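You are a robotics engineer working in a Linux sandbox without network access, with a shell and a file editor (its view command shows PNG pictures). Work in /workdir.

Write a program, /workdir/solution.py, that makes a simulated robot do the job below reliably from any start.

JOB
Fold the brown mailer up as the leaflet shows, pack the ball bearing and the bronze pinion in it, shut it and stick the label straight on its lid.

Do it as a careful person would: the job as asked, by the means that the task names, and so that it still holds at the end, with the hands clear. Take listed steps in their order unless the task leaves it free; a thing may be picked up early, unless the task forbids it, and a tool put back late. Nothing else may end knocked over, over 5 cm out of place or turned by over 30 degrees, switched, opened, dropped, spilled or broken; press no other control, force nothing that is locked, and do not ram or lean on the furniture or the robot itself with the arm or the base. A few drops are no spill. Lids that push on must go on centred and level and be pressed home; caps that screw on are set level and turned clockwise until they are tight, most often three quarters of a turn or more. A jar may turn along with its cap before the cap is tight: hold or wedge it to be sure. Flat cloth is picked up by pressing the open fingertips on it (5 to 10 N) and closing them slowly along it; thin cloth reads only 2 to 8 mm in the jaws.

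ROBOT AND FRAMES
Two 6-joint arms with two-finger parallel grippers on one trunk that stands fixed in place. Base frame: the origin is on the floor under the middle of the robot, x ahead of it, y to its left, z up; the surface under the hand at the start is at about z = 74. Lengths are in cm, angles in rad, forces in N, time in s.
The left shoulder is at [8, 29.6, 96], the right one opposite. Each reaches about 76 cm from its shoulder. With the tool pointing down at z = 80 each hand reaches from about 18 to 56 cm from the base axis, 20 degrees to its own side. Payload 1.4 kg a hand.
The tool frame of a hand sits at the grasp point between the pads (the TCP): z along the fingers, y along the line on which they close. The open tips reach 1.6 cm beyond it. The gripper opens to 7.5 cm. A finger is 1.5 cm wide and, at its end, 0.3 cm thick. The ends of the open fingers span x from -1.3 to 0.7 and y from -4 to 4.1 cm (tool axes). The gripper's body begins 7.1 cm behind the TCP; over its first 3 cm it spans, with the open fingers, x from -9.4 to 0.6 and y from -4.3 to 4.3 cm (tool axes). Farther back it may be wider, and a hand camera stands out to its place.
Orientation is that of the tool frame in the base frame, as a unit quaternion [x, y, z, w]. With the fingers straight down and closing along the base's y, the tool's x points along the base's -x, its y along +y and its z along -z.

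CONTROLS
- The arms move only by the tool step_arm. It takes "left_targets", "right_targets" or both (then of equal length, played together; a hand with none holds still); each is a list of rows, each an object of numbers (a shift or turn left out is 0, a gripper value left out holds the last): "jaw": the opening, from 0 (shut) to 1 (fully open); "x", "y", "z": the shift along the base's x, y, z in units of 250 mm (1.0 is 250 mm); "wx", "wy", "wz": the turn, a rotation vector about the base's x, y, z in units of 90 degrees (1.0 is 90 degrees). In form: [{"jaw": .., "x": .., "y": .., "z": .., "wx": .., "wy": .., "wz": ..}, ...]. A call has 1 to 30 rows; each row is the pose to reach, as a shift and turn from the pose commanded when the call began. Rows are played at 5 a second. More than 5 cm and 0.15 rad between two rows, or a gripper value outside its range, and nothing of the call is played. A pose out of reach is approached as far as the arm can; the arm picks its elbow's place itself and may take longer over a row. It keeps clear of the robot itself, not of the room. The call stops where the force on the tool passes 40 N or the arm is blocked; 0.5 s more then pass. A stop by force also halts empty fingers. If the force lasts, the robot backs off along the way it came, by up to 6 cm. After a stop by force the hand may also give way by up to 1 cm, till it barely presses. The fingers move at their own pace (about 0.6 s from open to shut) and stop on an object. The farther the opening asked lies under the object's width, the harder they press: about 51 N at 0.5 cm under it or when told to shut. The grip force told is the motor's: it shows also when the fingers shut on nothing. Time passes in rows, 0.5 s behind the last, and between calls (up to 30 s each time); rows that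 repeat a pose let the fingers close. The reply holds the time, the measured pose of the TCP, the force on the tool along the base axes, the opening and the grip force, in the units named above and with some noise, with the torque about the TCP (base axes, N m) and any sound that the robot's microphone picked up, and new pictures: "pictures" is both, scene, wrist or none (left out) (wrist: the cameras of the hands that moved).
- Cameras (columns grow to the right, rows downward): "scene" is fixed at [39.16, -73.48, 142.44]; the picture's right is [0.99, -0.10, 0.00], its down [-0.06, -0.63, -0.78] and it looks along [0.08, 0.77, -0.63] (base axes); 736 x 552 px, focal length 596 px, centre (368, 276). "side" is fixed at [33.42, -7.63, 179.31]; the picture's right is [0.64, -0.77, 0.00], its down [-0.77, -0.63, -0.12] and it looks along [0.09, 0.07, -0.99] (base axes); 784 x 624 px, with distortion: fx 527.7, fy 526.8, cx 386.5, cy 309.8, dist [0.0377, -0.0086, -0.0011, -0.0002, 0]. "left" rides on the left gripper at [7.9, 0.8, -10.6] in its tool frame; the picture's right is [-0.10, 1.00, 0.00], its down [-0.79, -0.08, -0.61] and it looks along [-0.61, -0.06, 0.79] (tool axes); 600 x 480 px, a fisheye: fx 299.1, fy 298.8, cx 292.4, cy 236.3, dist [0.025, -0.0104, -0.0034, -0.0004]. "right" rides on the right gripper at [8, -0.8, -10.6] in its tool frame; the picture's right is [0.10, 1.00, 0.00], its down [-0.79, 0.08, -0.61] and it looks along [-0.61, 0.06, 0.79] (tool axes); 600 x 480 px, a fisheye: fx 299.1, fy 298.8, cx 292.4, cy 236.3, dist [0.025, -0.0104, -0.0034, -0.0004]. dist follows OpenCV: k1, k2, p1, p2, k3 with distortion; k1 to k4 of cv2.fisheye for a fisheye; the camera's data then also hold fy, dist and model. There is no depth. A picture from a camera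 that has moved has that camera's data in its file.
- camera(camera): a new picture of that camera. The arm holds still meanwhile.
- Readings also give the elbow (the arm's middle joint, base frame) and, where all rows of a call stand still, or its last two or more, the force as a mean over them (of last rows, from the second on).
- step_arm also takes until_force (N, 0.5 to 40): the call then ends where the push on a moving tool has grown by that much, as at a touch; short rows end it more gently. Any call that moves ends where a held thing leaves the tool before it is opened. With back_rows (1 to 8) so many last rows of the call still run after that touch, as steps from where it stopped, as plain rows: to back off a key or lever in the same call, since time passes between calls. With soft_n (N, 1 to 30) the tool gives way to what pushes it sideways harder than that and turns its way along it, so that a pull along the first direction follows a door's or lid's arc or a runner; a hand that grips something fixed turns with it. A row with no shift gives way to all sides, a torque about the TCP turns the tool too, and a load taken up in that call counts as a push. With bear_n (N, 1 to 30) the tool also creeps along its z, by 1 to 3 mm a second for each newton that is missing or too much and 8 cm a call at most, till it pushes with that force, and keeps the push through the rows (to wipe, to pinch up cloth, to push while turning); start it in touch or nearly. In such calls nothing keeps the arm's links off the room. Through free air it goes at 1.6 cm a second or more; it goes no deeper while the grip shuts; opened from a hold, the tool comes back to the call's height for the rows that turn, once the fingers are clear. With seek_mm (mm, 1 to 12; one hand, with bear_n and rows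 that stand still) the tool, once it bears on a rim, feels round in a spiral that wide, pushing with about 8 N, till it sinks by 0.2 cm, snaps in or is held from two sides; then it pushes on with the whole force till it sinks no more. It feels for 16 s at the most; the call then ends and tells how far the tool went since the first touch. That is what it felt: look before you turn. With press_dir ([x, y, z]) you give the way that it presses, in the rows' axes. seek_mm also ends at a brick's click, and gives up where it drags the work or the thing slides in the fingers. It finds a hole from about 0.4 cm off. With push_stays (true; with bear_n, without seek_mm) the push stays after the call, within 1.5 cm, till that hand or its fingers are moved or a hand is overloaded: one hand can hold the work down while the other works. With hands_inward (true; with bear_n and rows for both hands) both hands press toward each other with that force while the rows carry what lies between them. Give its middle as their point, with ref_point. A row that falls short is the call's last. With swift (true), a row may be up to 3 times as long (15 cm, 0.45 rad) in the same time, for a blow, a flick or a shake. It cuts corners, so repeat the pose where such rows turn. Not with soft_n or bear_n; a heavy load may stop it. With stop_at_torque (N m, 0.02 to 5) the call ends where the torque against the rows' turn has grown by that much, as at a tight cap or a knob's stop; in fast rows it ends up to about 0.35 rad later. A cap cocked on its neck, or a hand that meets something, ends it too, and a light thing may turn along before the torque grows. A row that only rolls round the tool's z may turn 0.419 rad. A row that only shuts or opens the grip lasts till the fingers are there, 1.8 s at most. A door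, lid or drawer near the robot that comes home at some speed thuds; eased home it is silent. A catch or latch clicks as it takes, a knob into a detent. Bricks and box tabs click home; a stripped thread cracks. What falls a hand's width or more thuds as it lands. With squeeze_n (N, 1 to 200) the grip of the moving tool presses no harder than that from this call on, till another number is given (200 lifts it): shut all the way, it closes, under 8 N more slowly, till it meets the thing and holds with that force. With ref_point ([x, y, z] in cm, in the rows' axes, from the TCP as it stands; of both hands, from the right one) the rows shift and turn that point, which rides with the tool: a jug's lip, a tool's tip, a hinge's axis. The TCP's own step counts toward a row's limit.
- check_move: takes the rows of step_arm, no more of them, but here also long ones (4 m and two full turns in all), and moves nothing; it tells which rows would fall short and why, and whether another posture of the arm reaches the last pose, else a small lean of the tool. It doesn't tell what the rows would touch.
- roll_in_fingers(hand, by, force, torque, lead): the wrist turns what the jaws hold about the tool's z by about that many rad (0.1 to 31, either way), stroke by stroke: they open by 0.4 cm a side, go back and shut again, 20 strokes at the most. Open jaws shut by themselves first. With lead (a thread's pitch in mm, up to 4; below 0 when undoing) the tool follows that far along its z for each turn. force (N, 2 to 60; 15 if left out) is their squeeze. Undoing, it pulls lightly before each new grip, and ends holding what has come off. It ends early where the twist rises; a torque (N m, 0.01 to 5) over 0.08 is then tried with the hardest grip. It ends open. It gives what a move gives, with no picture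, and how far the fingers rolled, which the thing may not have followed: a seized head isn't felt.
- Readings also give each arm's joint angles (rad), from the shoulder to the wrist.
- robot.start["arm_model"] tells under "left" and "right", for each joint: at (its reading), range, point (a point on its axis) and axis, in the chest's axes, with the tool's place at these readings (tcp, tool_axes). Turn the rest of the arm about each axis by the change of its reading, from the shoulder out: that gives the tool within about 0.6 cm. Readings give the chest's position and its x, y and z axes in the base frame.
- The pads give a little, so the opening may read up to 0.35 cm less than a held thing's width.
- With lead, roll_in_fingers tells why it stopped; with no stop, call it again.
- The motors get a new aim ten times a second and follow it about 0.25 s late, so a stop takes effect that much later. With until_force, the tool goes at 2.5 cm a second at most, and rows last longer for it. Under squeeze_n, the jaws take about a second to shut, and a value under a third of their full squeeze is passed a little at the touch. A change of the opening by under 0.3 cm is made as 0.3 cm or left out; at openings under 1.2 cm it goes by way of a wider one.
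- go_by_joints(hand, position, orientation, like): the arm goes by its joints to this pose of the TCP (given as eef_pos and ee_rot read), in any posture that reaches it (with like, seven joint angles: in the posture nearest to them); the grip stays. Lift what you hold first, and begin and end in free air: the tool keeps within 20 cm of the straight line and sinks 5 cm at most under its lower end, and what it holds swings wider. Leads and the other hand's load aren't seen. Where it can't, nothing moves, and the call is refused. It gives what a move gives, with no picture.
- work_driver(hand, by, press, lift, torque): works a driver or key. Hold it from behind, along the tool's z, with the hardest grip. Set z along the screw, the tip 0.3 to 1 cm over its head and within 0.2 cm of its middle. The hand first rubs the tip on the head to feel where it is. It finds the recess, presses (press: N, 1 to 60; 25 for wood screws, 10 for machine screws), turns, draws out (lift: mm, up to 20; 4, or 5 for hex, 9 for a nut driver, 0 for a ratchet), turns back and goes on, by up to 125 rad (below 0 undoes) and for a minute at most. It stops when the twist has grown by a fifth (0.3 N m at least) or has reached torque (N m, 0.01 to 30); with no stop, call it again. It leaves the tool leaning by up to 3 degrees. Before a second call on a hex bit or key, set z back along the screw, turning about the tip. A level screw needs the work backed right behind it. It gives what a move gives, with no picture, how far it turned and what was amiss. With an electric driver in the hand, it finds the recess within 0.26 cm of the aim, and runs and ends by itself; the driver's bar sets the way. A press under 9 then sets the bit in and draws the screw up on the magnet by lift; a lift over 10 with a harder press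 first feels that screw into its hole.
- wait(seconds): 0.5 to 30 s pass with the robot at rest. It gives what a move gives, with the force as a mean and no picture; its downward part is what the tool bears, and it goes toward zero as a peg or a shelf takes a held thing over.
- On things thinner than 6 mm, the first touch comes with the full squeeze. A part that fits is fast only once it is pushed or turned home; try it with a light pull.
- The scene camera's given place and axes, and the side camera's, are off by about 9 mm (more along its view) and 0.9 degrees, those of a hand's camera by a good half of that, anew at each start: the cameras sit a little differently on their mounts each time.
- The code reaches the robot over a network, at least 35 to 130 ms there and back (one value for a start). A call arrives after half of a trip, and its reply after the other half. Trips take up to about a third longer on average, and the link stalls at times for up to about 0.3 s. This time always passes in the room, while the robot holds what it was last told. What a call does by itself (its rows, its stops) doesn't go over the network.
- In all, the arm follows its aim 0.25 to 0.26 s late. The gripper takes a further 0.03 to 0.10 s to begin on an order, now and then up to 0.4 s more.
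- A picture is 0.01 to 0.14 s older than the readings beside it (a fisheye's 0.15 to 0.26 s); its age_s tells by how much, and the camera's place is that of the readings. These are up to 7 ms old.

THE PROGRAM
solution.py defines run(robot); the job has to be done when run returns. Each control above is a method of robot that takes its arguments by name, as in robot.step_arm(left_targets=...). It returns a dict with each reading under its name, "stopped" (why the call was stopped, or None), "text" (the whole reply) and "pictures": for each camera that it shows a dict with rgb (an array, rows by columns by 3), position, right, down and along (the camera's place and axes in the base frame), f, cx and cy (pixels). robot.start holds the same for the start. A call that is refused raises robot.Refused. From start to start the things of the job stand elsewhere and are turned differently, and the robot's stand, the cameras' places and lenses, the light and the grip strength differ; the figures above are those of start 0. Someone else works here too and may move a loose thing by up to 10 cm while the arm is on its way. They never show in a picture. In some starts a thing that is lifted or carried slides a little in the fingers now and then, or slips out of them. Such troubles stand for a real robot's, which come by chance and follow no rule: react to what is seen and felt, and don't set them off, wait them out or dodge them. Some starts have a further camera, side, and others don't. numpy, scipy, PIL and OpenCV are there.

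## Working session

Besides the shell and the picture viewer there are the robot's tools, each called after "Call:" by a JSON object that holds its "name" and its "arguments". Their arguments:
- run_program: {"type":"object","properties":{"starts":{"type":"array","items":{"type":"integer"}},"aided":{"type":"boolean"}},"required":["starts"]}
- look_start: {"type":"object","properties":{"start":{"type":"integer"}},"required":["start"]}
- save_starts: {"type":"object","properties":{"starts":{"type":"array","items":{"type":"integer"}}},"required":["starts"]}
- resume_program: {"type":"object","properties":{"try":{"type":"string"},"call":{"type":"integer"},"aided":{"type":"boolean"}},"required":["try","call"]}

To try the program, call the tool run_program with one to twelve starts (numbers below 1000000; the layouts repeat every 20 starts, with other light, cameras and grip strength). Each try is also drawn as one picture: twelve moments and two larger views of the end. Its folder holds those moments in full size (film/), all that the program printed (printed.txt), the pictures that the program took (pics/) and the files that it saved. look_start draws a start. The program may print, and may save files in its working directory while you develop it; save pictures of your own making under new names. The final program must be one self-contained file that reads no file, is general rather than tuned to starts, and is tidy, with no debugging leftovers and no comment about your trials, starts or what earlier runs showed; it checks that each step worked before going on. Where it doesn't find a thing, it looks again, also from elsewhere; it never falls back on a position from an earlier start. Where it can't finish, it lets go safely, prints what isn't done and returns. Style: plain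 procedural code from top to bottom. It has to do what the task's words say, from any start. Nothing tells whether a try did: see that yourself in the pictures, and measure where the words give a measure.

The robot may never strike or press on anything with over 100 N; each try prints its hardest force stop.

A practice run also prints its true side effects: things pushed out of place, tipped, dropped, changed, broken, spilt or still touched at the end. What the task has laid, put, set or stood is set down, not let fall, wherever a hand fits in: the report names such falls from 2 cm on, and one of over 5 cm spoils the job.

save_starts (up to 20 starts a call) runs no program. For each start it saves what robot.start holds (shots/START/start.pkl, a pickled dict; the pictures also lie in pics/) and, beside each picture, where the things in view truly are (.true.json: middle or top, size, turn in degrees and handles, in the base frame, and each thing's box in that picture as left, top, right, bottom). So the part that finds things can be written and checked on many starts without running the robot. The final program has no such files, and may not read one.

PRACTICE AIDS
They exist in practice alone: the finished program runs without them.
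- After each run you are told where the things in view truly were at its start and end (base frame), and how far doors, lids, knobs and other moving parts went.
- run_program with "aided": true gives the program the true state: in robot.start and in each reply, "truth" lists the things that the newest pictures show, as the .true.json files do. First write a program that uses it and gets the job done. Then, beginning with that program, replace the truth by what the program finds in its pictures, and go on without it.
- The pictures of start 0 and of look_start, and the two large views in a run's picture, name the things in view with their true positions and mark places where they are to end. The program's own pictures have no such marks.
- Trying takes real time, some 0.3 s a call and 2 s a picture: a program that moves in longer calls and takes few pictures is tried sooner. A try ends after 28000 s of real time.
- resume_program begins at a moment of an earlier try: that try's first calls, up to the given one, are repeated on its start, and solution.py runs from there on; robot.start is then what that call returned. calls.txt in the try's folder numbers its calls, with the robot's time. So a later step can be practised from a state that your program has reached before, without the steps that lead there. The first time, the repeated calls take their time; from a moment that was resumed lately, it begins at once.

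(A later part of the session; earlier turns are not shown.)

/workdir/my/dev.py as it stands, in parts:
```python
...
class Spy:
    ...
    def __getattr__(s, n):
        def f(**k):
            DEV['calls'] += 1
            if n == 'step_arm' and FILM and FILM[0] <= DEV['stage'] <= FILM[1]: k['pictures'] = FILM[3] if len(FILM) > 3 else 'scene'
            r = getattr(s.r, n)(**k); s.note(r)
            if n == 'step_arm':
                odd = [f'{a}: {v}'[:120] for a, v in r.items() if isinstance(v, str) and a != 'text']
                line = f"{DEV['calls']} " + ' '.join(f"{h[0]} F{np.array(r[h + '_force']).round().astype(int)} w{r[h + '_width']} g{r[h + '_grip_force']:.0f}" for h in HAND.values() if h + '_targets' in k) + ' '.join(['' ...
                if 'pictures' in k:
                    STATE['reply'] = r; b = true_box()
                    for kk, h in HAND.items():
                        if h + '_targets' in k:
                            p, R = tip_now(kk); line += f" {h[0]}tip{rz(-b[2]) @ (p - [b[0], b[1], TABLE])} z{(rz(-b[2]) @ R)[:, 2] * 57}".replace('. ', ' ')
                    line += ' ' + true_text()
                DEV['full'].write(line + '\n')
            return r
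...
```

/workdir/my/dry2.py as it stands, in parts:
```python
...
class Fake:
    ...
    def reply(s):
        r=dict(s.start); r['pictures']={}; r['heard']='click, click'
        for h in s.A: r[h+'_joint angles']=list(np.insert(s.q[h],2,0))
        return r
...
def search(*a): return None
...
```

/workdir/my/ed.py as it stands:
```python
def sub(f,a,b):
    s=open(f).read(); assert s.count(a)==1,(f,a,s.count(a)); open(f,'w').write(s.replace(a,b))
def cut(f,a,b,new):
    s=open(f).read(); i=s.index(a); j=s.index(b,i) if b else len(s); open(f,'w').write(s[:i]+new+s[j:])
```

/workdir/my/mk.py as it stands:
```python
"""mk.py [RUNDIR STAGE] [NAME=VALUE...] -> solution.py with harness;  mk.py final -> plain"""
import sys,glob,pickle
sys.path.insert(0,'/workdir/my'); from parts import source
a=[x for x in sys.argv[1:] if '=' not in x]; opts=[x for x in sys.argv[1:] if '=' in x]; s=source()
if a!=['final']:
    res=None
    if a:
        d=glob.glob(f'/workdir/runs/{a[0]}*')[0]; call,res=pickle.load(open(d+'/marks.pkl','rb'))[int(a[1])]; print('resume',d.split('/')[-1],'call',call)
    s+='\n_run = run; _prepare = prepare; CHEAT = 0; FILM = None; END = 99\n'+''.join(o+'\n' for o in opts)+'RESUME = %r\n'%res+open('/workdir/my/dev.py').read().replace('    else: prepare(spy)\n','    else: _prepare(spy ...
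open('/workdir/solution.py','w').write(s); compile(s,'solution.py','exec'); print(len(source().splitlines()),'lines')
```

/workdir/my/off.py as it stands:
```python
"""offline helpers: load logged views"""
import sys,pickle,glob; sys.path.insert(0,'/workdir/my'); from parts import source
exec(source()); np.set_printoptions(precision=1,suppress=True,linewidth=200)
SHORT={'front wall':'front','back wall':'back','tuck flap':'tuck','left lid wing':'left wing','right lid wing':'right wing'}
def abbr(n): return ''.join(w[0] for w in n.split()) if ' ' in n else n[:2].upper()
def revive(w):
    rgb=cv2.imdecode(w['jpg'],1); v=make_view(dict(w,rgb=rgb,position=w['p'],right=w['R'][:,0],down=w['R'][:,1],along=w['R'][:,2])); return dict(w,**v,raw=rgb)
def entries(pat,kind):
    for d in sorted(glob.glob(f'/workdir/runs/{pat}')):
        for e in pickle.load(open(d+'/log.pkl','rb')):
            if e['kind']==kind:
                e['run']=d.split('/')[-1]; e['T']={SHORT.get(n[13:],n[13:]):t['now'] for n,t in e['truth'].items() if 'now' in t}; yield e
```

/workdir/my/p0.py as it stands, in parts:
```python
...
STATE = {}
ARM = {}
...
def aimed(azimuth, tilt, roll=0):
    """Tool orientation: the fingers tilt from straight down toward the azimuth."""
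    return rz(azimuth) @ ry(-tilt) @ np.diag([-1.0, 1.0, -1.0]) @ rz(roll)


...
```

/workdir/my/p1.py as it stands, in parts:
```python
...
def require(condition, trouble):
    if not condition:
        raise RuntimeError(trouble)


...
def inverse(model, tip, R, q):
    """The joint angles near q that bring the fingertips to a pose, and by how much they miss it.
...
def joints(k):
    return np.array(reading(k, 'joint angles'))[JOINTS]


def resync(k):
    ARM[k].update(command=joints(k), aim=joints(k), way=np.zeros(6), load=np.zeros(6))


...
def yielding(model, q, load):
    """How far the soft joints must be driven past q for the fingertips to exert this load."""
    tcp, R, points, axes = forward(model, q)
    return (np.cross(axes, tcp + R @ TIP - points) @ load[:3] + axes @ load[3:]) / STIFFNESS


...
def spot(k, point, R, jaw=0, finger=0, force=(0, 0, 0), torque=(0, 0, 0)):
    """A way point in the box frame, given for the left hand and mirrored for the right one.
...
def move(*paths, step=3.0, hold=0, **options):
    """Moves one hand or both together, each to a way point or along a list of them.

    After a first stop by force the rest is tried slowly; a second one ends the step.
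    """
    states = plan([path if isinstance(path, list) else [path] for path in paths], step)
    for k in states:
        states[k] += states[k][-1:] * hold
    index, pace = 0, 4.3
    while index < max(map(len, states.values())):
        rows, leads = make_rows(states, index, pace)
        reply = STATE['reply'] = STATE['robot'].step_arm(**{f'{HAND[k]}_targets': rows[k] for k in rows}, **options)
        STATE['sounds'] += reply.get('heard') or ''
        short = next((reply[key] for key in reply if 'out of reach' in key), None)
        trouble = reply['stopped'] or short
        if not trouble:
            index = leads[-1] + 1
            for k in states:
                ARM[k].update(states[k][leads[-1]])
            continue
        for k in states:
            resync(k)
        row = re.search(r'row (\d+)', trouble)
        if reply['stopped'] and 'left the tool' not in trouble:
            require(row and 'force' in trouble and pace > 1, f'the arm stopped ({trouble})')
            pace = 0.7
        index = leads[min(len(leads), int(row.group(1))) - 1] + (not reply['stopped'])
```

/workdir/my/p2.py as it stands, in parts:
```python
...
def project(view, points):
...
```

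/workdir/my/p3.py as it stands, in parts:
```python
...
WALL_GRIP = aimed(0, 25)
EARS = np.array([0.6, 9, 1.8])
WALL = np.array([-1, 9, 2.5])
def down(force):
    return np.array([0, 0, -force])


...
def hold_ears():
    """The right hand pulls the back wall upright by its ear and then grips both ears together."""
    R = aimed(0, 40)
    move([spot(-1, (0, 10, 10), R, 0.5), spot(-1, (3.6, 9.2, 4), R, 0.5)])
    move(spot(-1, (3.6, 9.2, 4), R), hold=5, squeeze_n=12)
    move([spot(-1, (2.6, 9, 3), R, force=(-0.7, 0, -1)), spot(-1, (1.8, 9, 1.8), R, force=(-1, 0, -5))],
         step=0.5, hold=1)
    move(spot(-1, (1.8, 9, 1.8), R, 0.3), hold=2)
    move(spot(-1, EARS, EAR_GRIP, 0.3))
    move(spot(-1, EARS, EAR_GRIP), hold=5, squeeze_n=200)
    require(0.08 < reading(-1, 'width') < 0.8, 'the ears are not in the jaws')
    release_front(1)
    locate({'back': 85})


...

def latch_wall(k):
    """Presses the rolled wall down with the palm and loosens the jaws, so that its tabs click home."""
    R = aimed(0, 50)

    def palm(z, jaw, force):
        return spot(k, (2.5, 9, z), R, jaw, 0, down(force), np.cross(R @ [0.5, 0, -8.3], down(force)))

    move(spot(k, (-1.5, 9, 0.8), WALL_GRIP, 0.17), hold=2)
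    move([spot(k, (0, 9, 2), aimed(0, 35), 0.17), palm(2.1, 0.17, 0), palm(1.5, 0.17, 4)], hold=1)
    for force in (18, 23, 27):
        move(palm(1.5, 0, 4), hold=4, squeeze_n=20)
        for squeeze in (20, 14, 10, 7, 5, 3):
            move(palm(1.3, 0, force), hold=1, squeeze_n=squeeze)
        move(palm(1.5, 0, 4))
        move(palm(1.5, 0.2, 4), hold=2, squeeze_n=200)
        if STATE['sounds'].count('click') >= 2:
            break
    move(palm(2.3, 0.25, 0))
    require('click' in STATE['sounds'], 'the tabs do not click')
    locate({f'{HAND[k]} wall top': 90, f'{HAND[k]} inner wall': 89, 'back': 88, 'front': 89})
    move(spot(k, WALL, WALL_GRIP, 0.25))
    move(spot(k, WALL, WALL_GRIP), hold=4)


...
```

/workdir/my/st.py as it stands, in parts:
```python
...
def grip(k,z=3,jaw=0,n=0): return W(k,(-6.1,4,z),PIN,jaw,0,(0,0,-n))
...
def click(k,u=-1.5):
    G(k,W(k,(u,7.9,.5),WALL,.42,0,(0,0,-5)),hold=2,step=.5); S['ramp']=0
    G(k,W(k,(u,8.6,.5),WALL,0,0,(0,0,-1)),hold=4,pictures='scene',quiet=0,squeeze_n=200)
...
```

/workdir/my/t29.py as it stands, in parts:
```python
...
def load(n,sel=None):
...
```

Call:
{"name": "resume_program", "arguments": {"try": "060_start7", "call": 213, "aided": true}}

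```text
start 7: the program ran to its end; ended at 399 s after 29 calls; force stops 1, the hardest at 42 N; side effects: rp box right front ear is still touched; rp box right back ear is still touched; rp box left side is still touched; rp box left inner is still touched; picture: runs/062_start7/film.png
truly, at the start (base frame, cm): brown mailer middle [44.5, 2.5, 74.1], turned -85.0 degrees; ball bearing middle [45.0, 35.5, 76.0], turned -90.0 degrees; brown mailer inside top [44.9, 2.6, 74.3], turned -85.0 degrees; bronze pinion middle [55.0, 35.5, 76.0], turned -90.0 degrees; label middle [50.0, -26.7, 81.5], turned -120.0 degrees; brown mailer right front ear middle [36.8, -9.8, 74.1], turned to -0.0 degrees (shut 90.0, open 0.0); brown mailer front wall middle [35.6, 1.7, 74.1], turned to 0.0 degrees (shut 90.0, open 0.0); brown mailer right outer wall middle [45.7, -9.8, 74.1], turned to -0.0 degrees (shut 90.0, open 0.0); brown mailer left front ear middle [34.6, 13.3, 74.1], turned to -0.0 degrees (shut 90.0, open 0.0); brown mailer right wall top middle [46.0, -13.2, 74.1], turned to 0.0 degrees (shut 90.0, open 0.0); brown mailer left inner wall middle [42.7, 21.6, 74.1], turned to 0.0 degrees (shut 90.0, open 0.0); brown mailer left wall top middle [43.0, 18.3, 74.1], turned to 0.0 degrees (shut 90.0, open 0.0); brown mailer right inner wall middle [46.3, -16.5, 74.1], turned to 0.0 degrees (shut 90.0, open 0.0); brown mailer left outer wall middle [43.3, 14.9, 74.1], turned to -0.0 degrees (shut 90.0, open 0.0); brown mailer right back ear middle [54.4, -8.2, 74.1], turned to 0.0 degrees (shut 90.0, open 0.0); parts board middle [50.0, 35.5, 74.6], turned -90.0 degrees
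truly, at the end (base frame, cm): brown mailer middle [38.5, 3.0, 74.2], turned -91.0 degrees; ball bearing middle [45.0, 35.5, 76.0], turned -90.0 degrees; brown mailer inside top [38.9, 3.0, 74.4], turned -91.0 degrees; bronze pinion middle [55.0, 35.5, 76.0], turned -90.0 degrees; label middle [50.0, -26.7, 81.5], turned -120.0 degrees; brown mailer left front ear middle [35.2, 12.1, 77.2], turned to 89.5 degrees (shut 90.0, open 0.0); brown mailer left outer wall middle [38.7, 12.3, 77.2], turned to 89.7 degrees (shut 90.0, open 0.0); brown mailer left inner wall middle [38.7, 11.7, 77.4], turned to 99.3 degrees (shut 90.0, open 0.0); brown mailer right front ear middle [34.8, -6.0, 77.4], turned to 88.6 degrees (shut 90.0, open 0.0); brown mailer right back ear middle [41.7, -6.1, 77.4], turned to 88.8 degrees (shut 90.0, open 0.0); brown mailer left wall top middle [38.7, 12.0, 80.3], turned to 81.1 degrees (shut 90.0, open 0.0); brown mailer right outer wall middle [38.2, -9.4, 74.4], turned to 0.5 degrees (shut 90.0, open 0.0); brown mailer left back ear middle [42.2, 11.9, 77.3], turned to 89.5 degrees (shut 90.0, open 0.0); brown mailer right wall top middle [38.1, -12.8, 74.4], turned to -0.1 degrees (shut 90.0, open 0.0); brown mailer front wall middle [32.4, 3.1, 77.3], turned to 86.8 degrees (shut 90.0, open 0.0); brown mailer right inner wall middle [38.0, -16.1, 74.5], turned to 0.2 degrees (shut 90.0, open 0.0)
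truly, parts that move: brown mailer right front ear turns from 90 (shut) to 0 (open) degrees: -0 at the start, -77.9 to 162.8 on the way, 88.6 at the end; brown mailer front wall turns from 90 (shut) to 0 (open) degrees: 0 at the start, 0 to 161.2 on the way, 86.8 at the end; brown mailer right outer wall turns from 90 (shut) to 0 (open) degrees: -0 at the start, -0.2 to 2 on the way, 0.5 at the end; brown mailer left front ear turns from 90 (shut) to 0 (open) degrees: -0 at the start, -77.9 to 163.4 on the way, 89.5 at the end; brown mailer right wall top turns from 90 (shut) to 0 (open) degrees: 0 at the start, -0.2 to 0 on the way, -0.1 at the end; brown mailer left inner wall turns from 90 (shut) to 0 (open) degrees: 0 at the start, -0.1 to 109.8 on the way, 99.3 at the end; brown mailer left wall top turns from 90 (shut) to 0 (open) degrees: 0 at the start, -0.1 to 98.2 on the way, 81.1 at the end; brown mailer right inner wall turns from 90 (shut) to 0 (open) degrees: 0 at the start, 0 to 0.3 on the way, 0.2 at the end
```

```bash
cd /workdir/my; cat ../runs/062_start7/full.txt | sed 's/  */ /g; s/\[ /[/g' | cut -c1-230
```

```text
== 9 latch the left wall @ 213
214 l F[1 -1 -1] w1.26 g0 ltip[-1.6 8.6 0.9] z[24 -0.7 -51.7] [37.1 3.4 1.9] t0 rfe=91 FR=87 lfe=90 liw=109 lwt=69 low=90 rbe=91 lbe=90 BA=86
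215 l F[-4 2 13] w1.26 g1 ltip[2 8.7 1.6] z[43.4 -0.6 -36.9] [37.2 3.3 0.9] t0 
216 l F[-2 1 11] w0.87 g33 ltip[2 8.7 1.6] z[43.5 -0.7 -36.8] [37.2 3.3 0.9] t0 lwt=70
217 l F[-3 2 25] w0.87 g33 ltip[1.8 8.7 1.3] z[43.2 -0.9 -37.2] [37.2 3.3 0.9] t0 
218 l F[-3 1 24] w0.87 g33 ltip[1.8 8.6 1.4] z[43.2 -0.9 -37.2] [37.2 3.3 0.9] t0 
219 l F[-2 1 25] w0.87 g33 ltip[1.8 8.6 1.4] z[43.2 -0.9 -37.2] [37.2 3.3 0.9] t0 
220 l F[-1 2 25] w0.87 g34 ltip[1.8 8.7 1.3] z[43.2 -0.9 -37.2] [37.2 3.3 0.9] t0 
221 l F[-2 1 24] w0.87 g33 ltip[1.8 8.6 1.3] z[43.2 -0.9 -37.2] [37.2 3.3 0.9] t0 
222 l F[-1 1 24] w0.87 g34 ltip[1.8 8.7 1.3] z[43.2 -0.9 -37.2] [37.2 3.2 0.9] t0 lwt=71
223 l F[1 0 8] w0.87 g34 ltip[2.1 8.7 1.8] z[43.7 -0.7 -36.6] [37.2 3.3 0.9] t0 
224 l F[1 0 1] w1.46 g0 left hand out of reach, approached as far as the arm can: row 1 (row 1: the arm can't take that pose from this posture; ltip[2.2 8.7 1.9] z[44 -0.8 -36.3] [37.3 3.3 0.9] t0 rfe=90 lwt=70
225 l F[-1 1 12] w1.46 g0 ltip[2.1 8.4 2 ] z[45.9 -1.2 -33.7] [37.2 3.3 -0.1] t0 
226 l F[0 0 13] w0.95 g29 ltip[2.2 8.7 2 ] z[46 -1.7 -33.6] [37.3 3.2 0.9] t0 
227 l F[-1 1 8] w0.95 g29 stopped: stopped in row 5 (left hand): the force on the tool passed its limit at 42 N (the readings are from after the s stops so far: 1, the hardest at 42 N stopped in row 5 (left hand): the force on the
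228 l F[-11 4 29] w0.9 g26 heard: click, click stops so far: 1, the hardest at 42 N ltip[1.6 8.7 1 ] z[44.7 0.7 -35.4] [37.4 3.2 -0.1] t1 liw=100 lwt=80
229 l F[-9 4 28] w0.9 g26 stops so far: 1, the hardest at 42 N ltip[1.8 8.7 1 ] z[44.7 0.8 -35.3] [37.4 3.2 -0.1] t1 
230 l F[-10 3 30] w0.9 g27 stops so far: 1, the hardest at 42 N ltip[1.8 8.7 1 ] z[44.7 0.8 -35.3] [37.4 3.2 -0.1] t1 rbe=90
231 l F[-10 3 29] w0.9 g26 stops so far: 1, the hardest at 42 N ltip[1.8 8.8 1 ] z[44.7 0.9 -35.3] [37.4 3.2 -0.1] t1 
232 l F[-8 3 30] w0.9 g26 stops so far: 1, the hardest at 42 N ltip[1.8 8.9 1 ] z[44.7 0.9 -35.3] [37.4 3.1 -0.1] t1 
233 l F[-9 4 29] w0.9 g26 stops so far: 1, the hardest at 42 N ltip[1.7 8.9 1 ] z[44.7 0.9 -35.3] [37.5 3.1 -0.1] t1 
234 l F[-3 1 9] w0.9 g26 stops so far: 1, the hardest at 42 N ltip[2.3 8.8 1.9] z[45.6 0.9 -34.2] [37.5 3.1 -0.1] t1 
235 l F[-1 1 7] w1.51 g0 stops so far: 1, the hardest at 42 N ltip[2.2 8.5 1.8] z[44.9 0 -35.1] [37.5 3.1 -0.1] t1 liw=99
236 l F[1 -1 0] w1.9 g0 stops so far: 1, the hardest at 42 N ltip[1.4 8.9 1.6] z[43.3 0.7 -37.1] [37.5 3.2 -0.1] t1 
 @240 box [37.4 3.1 -0.6] moved [0.3 -0. -1.6] n342 ERR [-0.1 -0.1 -0.5] [37.5 3.2 -0.1] t1 | lbe:85/90 rbe:85/90 lwt:90/80 liw:89/99
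241 l F[-3 1 0] w1.9 g0 stops so far: 1, the hardest at 42 N ltip[-1.9 9.1 1.2] z[21.7 -0.4 -52.7] [37.5 3.2 -0.1] t1 
242 l F[-3 0 1] w0.84 g51 stops so far: 1, the hardest at 42 N ltip[-2 8.8 1.2] z[21.6 -0.4 -52.8] [37.5 3.4 -0.1] t1 rfe=89 lwt=81 rbe=89
END [37.5 3.4 -0.1] t1 
```

```bash
cd /workdir/my
ls ../runs/062_start7; sed -n '222,228p' ../runs/062_start7/calls.txt | cut -c1-400; grep -n "^224" ../runs/062_start7/full.txt | cut -c1-400
cat > t38.py <<'E'
from off import *
st=pickle.loads(pickle.load(open('/workdir/runs/060_start7/marks.pkl','rb'))[9][1]); ARM.update(st['ARM']); STATE.update(st['STATE'])
print(np.degrees(ARM[1]['nominal']['limits']).T, STATE['box'])
R=aimed(0,50)
for u in (2.5,4):
  for force in (4,18,27):
    g=spot(1,(u,9,1.4),R,0,0,down(force),np.cross(R@[.5,0,-8.3],down(force))); q,e=inverse(ARM[1]['real'],g['tip'],g['R'],ARM[1]['aim']); c=q+yielding(ARM[1]['real'],q,g['load'])
    print(u,force,np.degrees(q),np.degrees(c-q),round(e,2))
E
python3 t38.py
```

```text
calls.txt
film
film.png
full.txt
log.pkl
marks.pkl
pics
printed.txt
solution.py
222 372.8 s step_arm
223 374.1 s step_arm
224 376.0 s step_arm
225 377.0 s step_arm
226 379.1 s step_arm
227 380.8 s step_arm
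228 384.9 s step_arm
12:224 l F[1 0 1] w1.46 g0 left hand out of reach, approached as far as the arm can: row 1 (row 1: the arm can't take that pose from this posture;  ltip[2.2 8.7 1.9] z[ 44   -0.8 -36.3] [37.3  3.3  0.9] t0 rfe=90 lwt=70
[[-148.  -88.    2.  -88.    2. -118.]
 [ 173.  118.  175.   88.  178.  118.]] [37.1  3.1  1. ]
2.5 4 [ 40.   26.6 144.  -36.4 120.1  29.9] [ 0.   0.9  0.5  1.9 -0.5  0. ] 0.0
2.5 18 [ 40.   26.6 144.  -36.4 120.1  29.9] [ 0.   3.9  2.3  8.6 -2.2  0. ] 0.0
2.5 27 [ 40.   26.6 144.  -36.4 120.1  29.9] [ 0.1  5.8  3.5 12.9 -3.3  0. ] 0.0
4 4 [ 38.2  28.  141.3 -35.9 118.9  28.3] [ 0.   0.9  0.5  1.9 -0.5  0. ] 0.0
4 18 [ 38.2  28.  141.3 -35.9 118.9  28.3] [ 0.   4.   2.4  8.7 -2.1  0. ] 0.0
4 27 [ 38.2  28.  141.3 -35.9 118.9  28.3] [ 0.1  6.1  3.6 13.1 -3.1  0. ] 0.0
```

```bash
cd /workdir/my; python3 - <<'E'
from ed import *
cut('p1.py',"        short = next((reply[key]",None,'''        trouble = reply['stopped'] or next((reply[key] for key in reply if 'out of reach' in key), None)
        row = re.search(r'row (\\d+)', trouble or '')
        index = leads[min(len(leads), int(row.group(1))) - 1] if row else leads[-1]
        if reply['stopped']:
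            for k in states:
                resync(k)
            if 'left the tool' not in trouble:
                require(row and 'force' in trouble and pace > 1, f'the arm stopped ({trouble})')
                pace = 0.7
            continue
        for k in states:
            state = states[k][index]
            lag = joints(k) - state['aim'] if trouble else 0
            ARM[k].update(state, aim=state['aim'] + lag, command=state['command'] + lag)
        index += 1
''')
cut('p3.py',"def latch_wall(k):","    require('click' in STATE",'''def latch_wall(k):
    """Presses the rolled wall down with the palm while the jaws hold it lightly, till its tabs click."""
    R = aimed(0, 50)

    def palm(z, jaw, force):
        return spot(k, (4, 8.9, z), R, jaw, 0, down(force), np.cross(R @ [0.5, 0, -8.3], down(force)))

    move(spot(k, (-1.5, 8.9, 0.8), WALL_GRIP, 0.19), hold=2)
    move([spot(k, (0.5, 8.9, 2), aimed(0, 35), 0.19), palm(2.1, 0.19, 0), palm(1.5, 0.19, 4)], hold=1)
    for force in (18, 23, 27):
        move(palm(1.5, 0, 4), hold=6, squeeze_n=6)
        move(palm(1.4, 0, force / 2), hold=2)
        move(palm(1.3, 0, force), hold=2)
        move(palm(1.3, 0.19, force), hold=3)
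        move(palm(1.5, 0.19, 4), squeeze_n=200)
        if STATE['sounds'].count('click') >= 2:
            break
    move(palm(2.3, 0.25, 0))
''')
sub('p3.py',"    move(spot(-1, (1.8, 9, 1.8), R, 0.3), hold=2)\n","    move(spot(-1, (1.8, 9, 1.8), R, 0.3, force=(-1, 0, -5)), hold=3)\n")
sub('p3.py',"EARS = np.array([0.6, 9, 1.8])","EARS = np.array([0.7, 9, 1.3])")
sub('dev.py',"[:120] for a, v","[:260] for a, v")
sub('dev.py',"if isinstance(v, str) and a != 'text']","if isinstance(v, str) and a != 'text' and 'stop' not in a[:4] or a == 'stopped' and v]")
E
python3 mk.py 060_start7 9 'FILM=(9,9,30,"scene")' END=10
```

```text
resume 060_start7 call 213
1201 lines
```

Call:
{"name": "resume_program", "arguments": {"try": "060_start7", "call": 213, "aided": true}}

```text
start 7: the program ran to its end; ended at 378 s after 14 calls; force stops 0; side effects: rp box right front ear is still touched; rp box right back ear is still touched; rp box left side is still touched; rp box left inner is still touched; picture: runs/063_start7/film.png
truly, at the start (base frame, cm): brown mailer middle [44.5, 2.5, 74.1], turned -85.0 degrees; ball bearing middle [45.0, 35.5, 76.0], turned -90.0 degrees; brown mailer inside top [44.9, 2.6, 74.3], turned -85.0 degrees; bronze pinion middle [55.0, 35.5, 76.0], turned -90.0 degrees; label middle [50.0, -26.7, 81.5], turned -120.0 degrees; brown mailer right front ear middle [36.8, -9.8, 74.1], turned to -0.0 degrees (shut 90.0, open 0.0); brown mailer front wall middle [35.6, 1.7, 74.1], turned to 0.0 degrees (shut 90.0, open 0.0); brown mailer right outer wall middle [45.7, -9.8, 74.1], turned to -0.0 degrees (shut 90.0, open 0.0); brown mailer left front ear middle [34.6, 13.3, 74.1], turned to -0.0 degrees (shut 90.0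, open 0.0); brown mailer right wall top middle [46.0, -13.2, 74.1], turned to 0.0 degrees (shut 90.0, open 0.0); brown mailer left inner wall middle [42.7, 21.6, 74.1], turned to 0.0 degrees (shut 90.0, open 0.0); brown mailer left wall top middle [43.0, 18.3, 74.1], turned to 0.0 degrees (shut 90.0, open 0.0); brown mailer right inner wall middle [46.3, -16.5, 74.1], turned to 0.0 degrees (shut 90.0, open 0.0); brown mailer left outer wall middle [43.3, 14.9, 74.1], turned to -0.0 degrees (shut 90.0, open 0.0); brown mailer right back ear middle [54.4, -8.2, 74.1], turned to 0.0 degrees (shut 90.0, open 0.0); parts board middle [50.0, 35.5, 74.6], turned -90.0 degrees
truly, at the end (base frame, cm): brown mailer middle [38.2, 3.0, 74.2], turned -90.0 degrees; ball bearing middle [45.0, 35.5, 76.0], turned -90.0 degrees; brown mailer inside top [38.6, 3.0, 74.4], turned -90.0 degrees; bronze pinion middle [55.0, 35.5, 76.0], turned -90.0 degrees; label middle [50.0, -26.7, 81.5], turned -120.0 degrees; brown mailer left inner wall middle [38.2, 11.7, 77.3], turned to 89.9 degrees (shut 90.0, open 0.0); brown mailer left outer wall middle [38.2, 12.4, 77.2], turned to 89.6 degrees (shut 90.0, open 0.0); brown mailer left front ear middle [34.8, 12.0, 77.2], turned to 89.5 degrees (shut 90.0, open 0.0); brown mailer left wall top middle [38.2, 12.0, 80.3], turned to 90.6 degrees (shut 90.0, open 0.0); brown mailer right front ear middle [34.7, -6.0, 77.4], turned to 89.8 degrees (shut 90.0, open 0.0); brown mailer right back ear middle [41.7, -6.0, 77.4], turned to 89.8 degrees (shut 90.0, open 0.0); brown mailer right outer wall middle [38.1, -9.4, 74.4], turned to 0.5 degrees (shut 90.0, open 0.0); brown mailer left back ear middle [41.7, 12.0, 77.3], turned to 89.5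 degrees (shut 90.0, open 0.0); brown mailer right wall top middle [38.1, -12.8, 74.4], turned to -0.1 degrees (shut 90.0, open 0.0); brown mailer front wall middle [32.1, 3.0, 77.3], turned to 86.7 degrees (shut 90.0, open 0.0); brown mailer right inner wall middle [38.1, -16.1, 74.5], turned to 0.2 degrees (shut 90.0, open 0.0)
truly, parts that move: brown mailer right front ear turns from 90 (shut) to 0 (open) degrees: -0 at the start, -0 to 91.3 on the way, 89.8 at the end; brown mailer front wall turns from 90 (shut) to 0 (open) degrees: 0 at the start, 0 to 86.7 on the way, 86.7 at the end; brown mailer right outer wall turns from 90 (shut) to 0 (open) degrees: -0 at the start, -0 to 0.5 on the way, 0.5 at the end; brown mailer left front ear turns from 90 (shut) to 0 (open) degrees: -0 at the start, -0 to 89.8 on the way, 89.5 at the end; brown mailer right wall top turns from 90 (shut) to 0 (open) degrees: 0 at the start, -0.1 to 0 on the way, -0.1 at the end; brown mailer left inner wall turns from 90 (shut) to 0 (open) degrees: 0 at the start, 0 to 109.8 on the way, 89.9 at the end; brown mailer left wall top turns from 90 (shut) to 0 (open) degrees: 0 at the start, 0 to 90.6 on the way, 90.6 at the end; brown mailer right inner wall turns from 90 (shut) to 0 (open) degrees: 0 at the start, 0 to 0.2 on the way, 0.2 at the end
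```

```bash
cd /workdir/my; cat ../runs/063_start7/full.txt | sed 's/  */ /g; s/\[ /[/g' | cut -c1-330
```

```text
== 9 latch the left wall @ 213
214 l F[2 -1 0] w1.46 g0 ltip[-1.8 8.6 0.8] z[23.9 -0.5 -51.7] [37.1 3.3 1.9] t0 rfe=91 FR=87 lfe=90 liw=109 lwt=69 low=90 rbe=91 lbe=90 BA=86
215 l F[-4 2 11] w1.46 g2 ltip[3.4 9 1.6] z[43.3 0.2 -37 ] [37.1 3.2 0.9] t1 
216 l F[-1 1 9] w0.9 g17 heard: click, click ltip[3.5 8.9 1.5] z[43.5 -0.2 -36.8] [37.2 3.2 0.9] t1 liw=97 lwt=83
217 l F[-1 0 12] w0.9 g17 ltip[3.4 8.9 1.4] z[43.4 -0.3 -37 ] [37.2 3.2 0.9] t1 
218 l F[-2 2 24] w0.9 g18 ltip[3.2 8.7 1.2] z[43.1 -0.6 -37.3] [37.2 3.2 0.9] t1 
219 l F[-2 1 21] w1.4 g0 ltip[3.3 8.6 1.1] z[43.2 -0.6 -37.2] [37.2 3.3 0.9] t1 liw=89 lwt=91
220 l F[-1 -2 3] w1.4 g0 ltip[3.6 8.7 1.6] z[43.8 -0.2 -36.5] [37.2 3.3 0.9] t1 
221 l F[1 0 -2] w1.9 g0 ltip[3.7 9 2.3] z[43.8 0.1 -36.5] [37.2 3.3 0.9] t0 rfe=90
 @225 box [37.2 3.2 0.3] moved [0.1 0.1 -0.7] n341 ERR [-0.1 -0.1 -0.6] [37.2 3.3 0.9] t0 | lfe:85/90 rfe:85/90 lbe:84/90 rbe:85/90
226 l F[-2 1 1] w1.9 g0 ltip[-0.6 9.1 2.8] z[24.3 -0.3 -51.5] [37.2 3.3 0.9] t0 
227 l F[-2 1 0] w0.87 g52 ltip[-0.9 8.8 2.8] z[24.3 -0.4 -51.5] [37.2 3.4 0.9] t0 rbe=90
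END [37.2 3.4 0.9] t0 
```

```bash
cd /workdir/my
cat > t39.py <<'E'
from off import *
rows=[]
for e in entries('060_start1','box'):
    if e['stage']==20:
        print(e['truth']['label'],e['box'],[v['name'] for v in e['views']])
        V={w['name']:revive(w) for w in e['views']}
        s=V['scene']; c=project(s,np.array([*e['box'][:2],80.])).astype(int)
        rows.append(np.hstack([V['left']['raw'][::-1,::-1],V['right']['raw'][::-1,::-1],cv2.resize(s['raw'][c[1]-80:c[1]+80,c[0]-80:c[0]+80],(480,480),interpolation=cv2.INTER_CUBIC)]))
cv2.imwrite('a.png',cv2.resize(np.vstack(rows)[...,::-1],None,fx=.85,fy=.85,interpolation=cv2.INTER_AREA))
E
python3 t39.py
```

```text
{'name': 'label', 'centre': [42.2, 0.4, 83.4], 'size': [5.7, 7.6, 0.0], 'yaw': -92.0, 'tilt': 32, 'foot_top_z': [81.4, 85.4]} [42.   3.4 -1.2] ['scene', 'side', 'left', 'right']
{'name': 'label', 'centre': [42.3, 0.5, 80.2], 'size': [5.7, 7.6, 0.0], 'yaw': -92.0, 'tilt': 2, 'foot_top_z': [80.0, 80.4]} [41.9  3.3 -1.3] ['scene', 'side', 'left', 'right']
```

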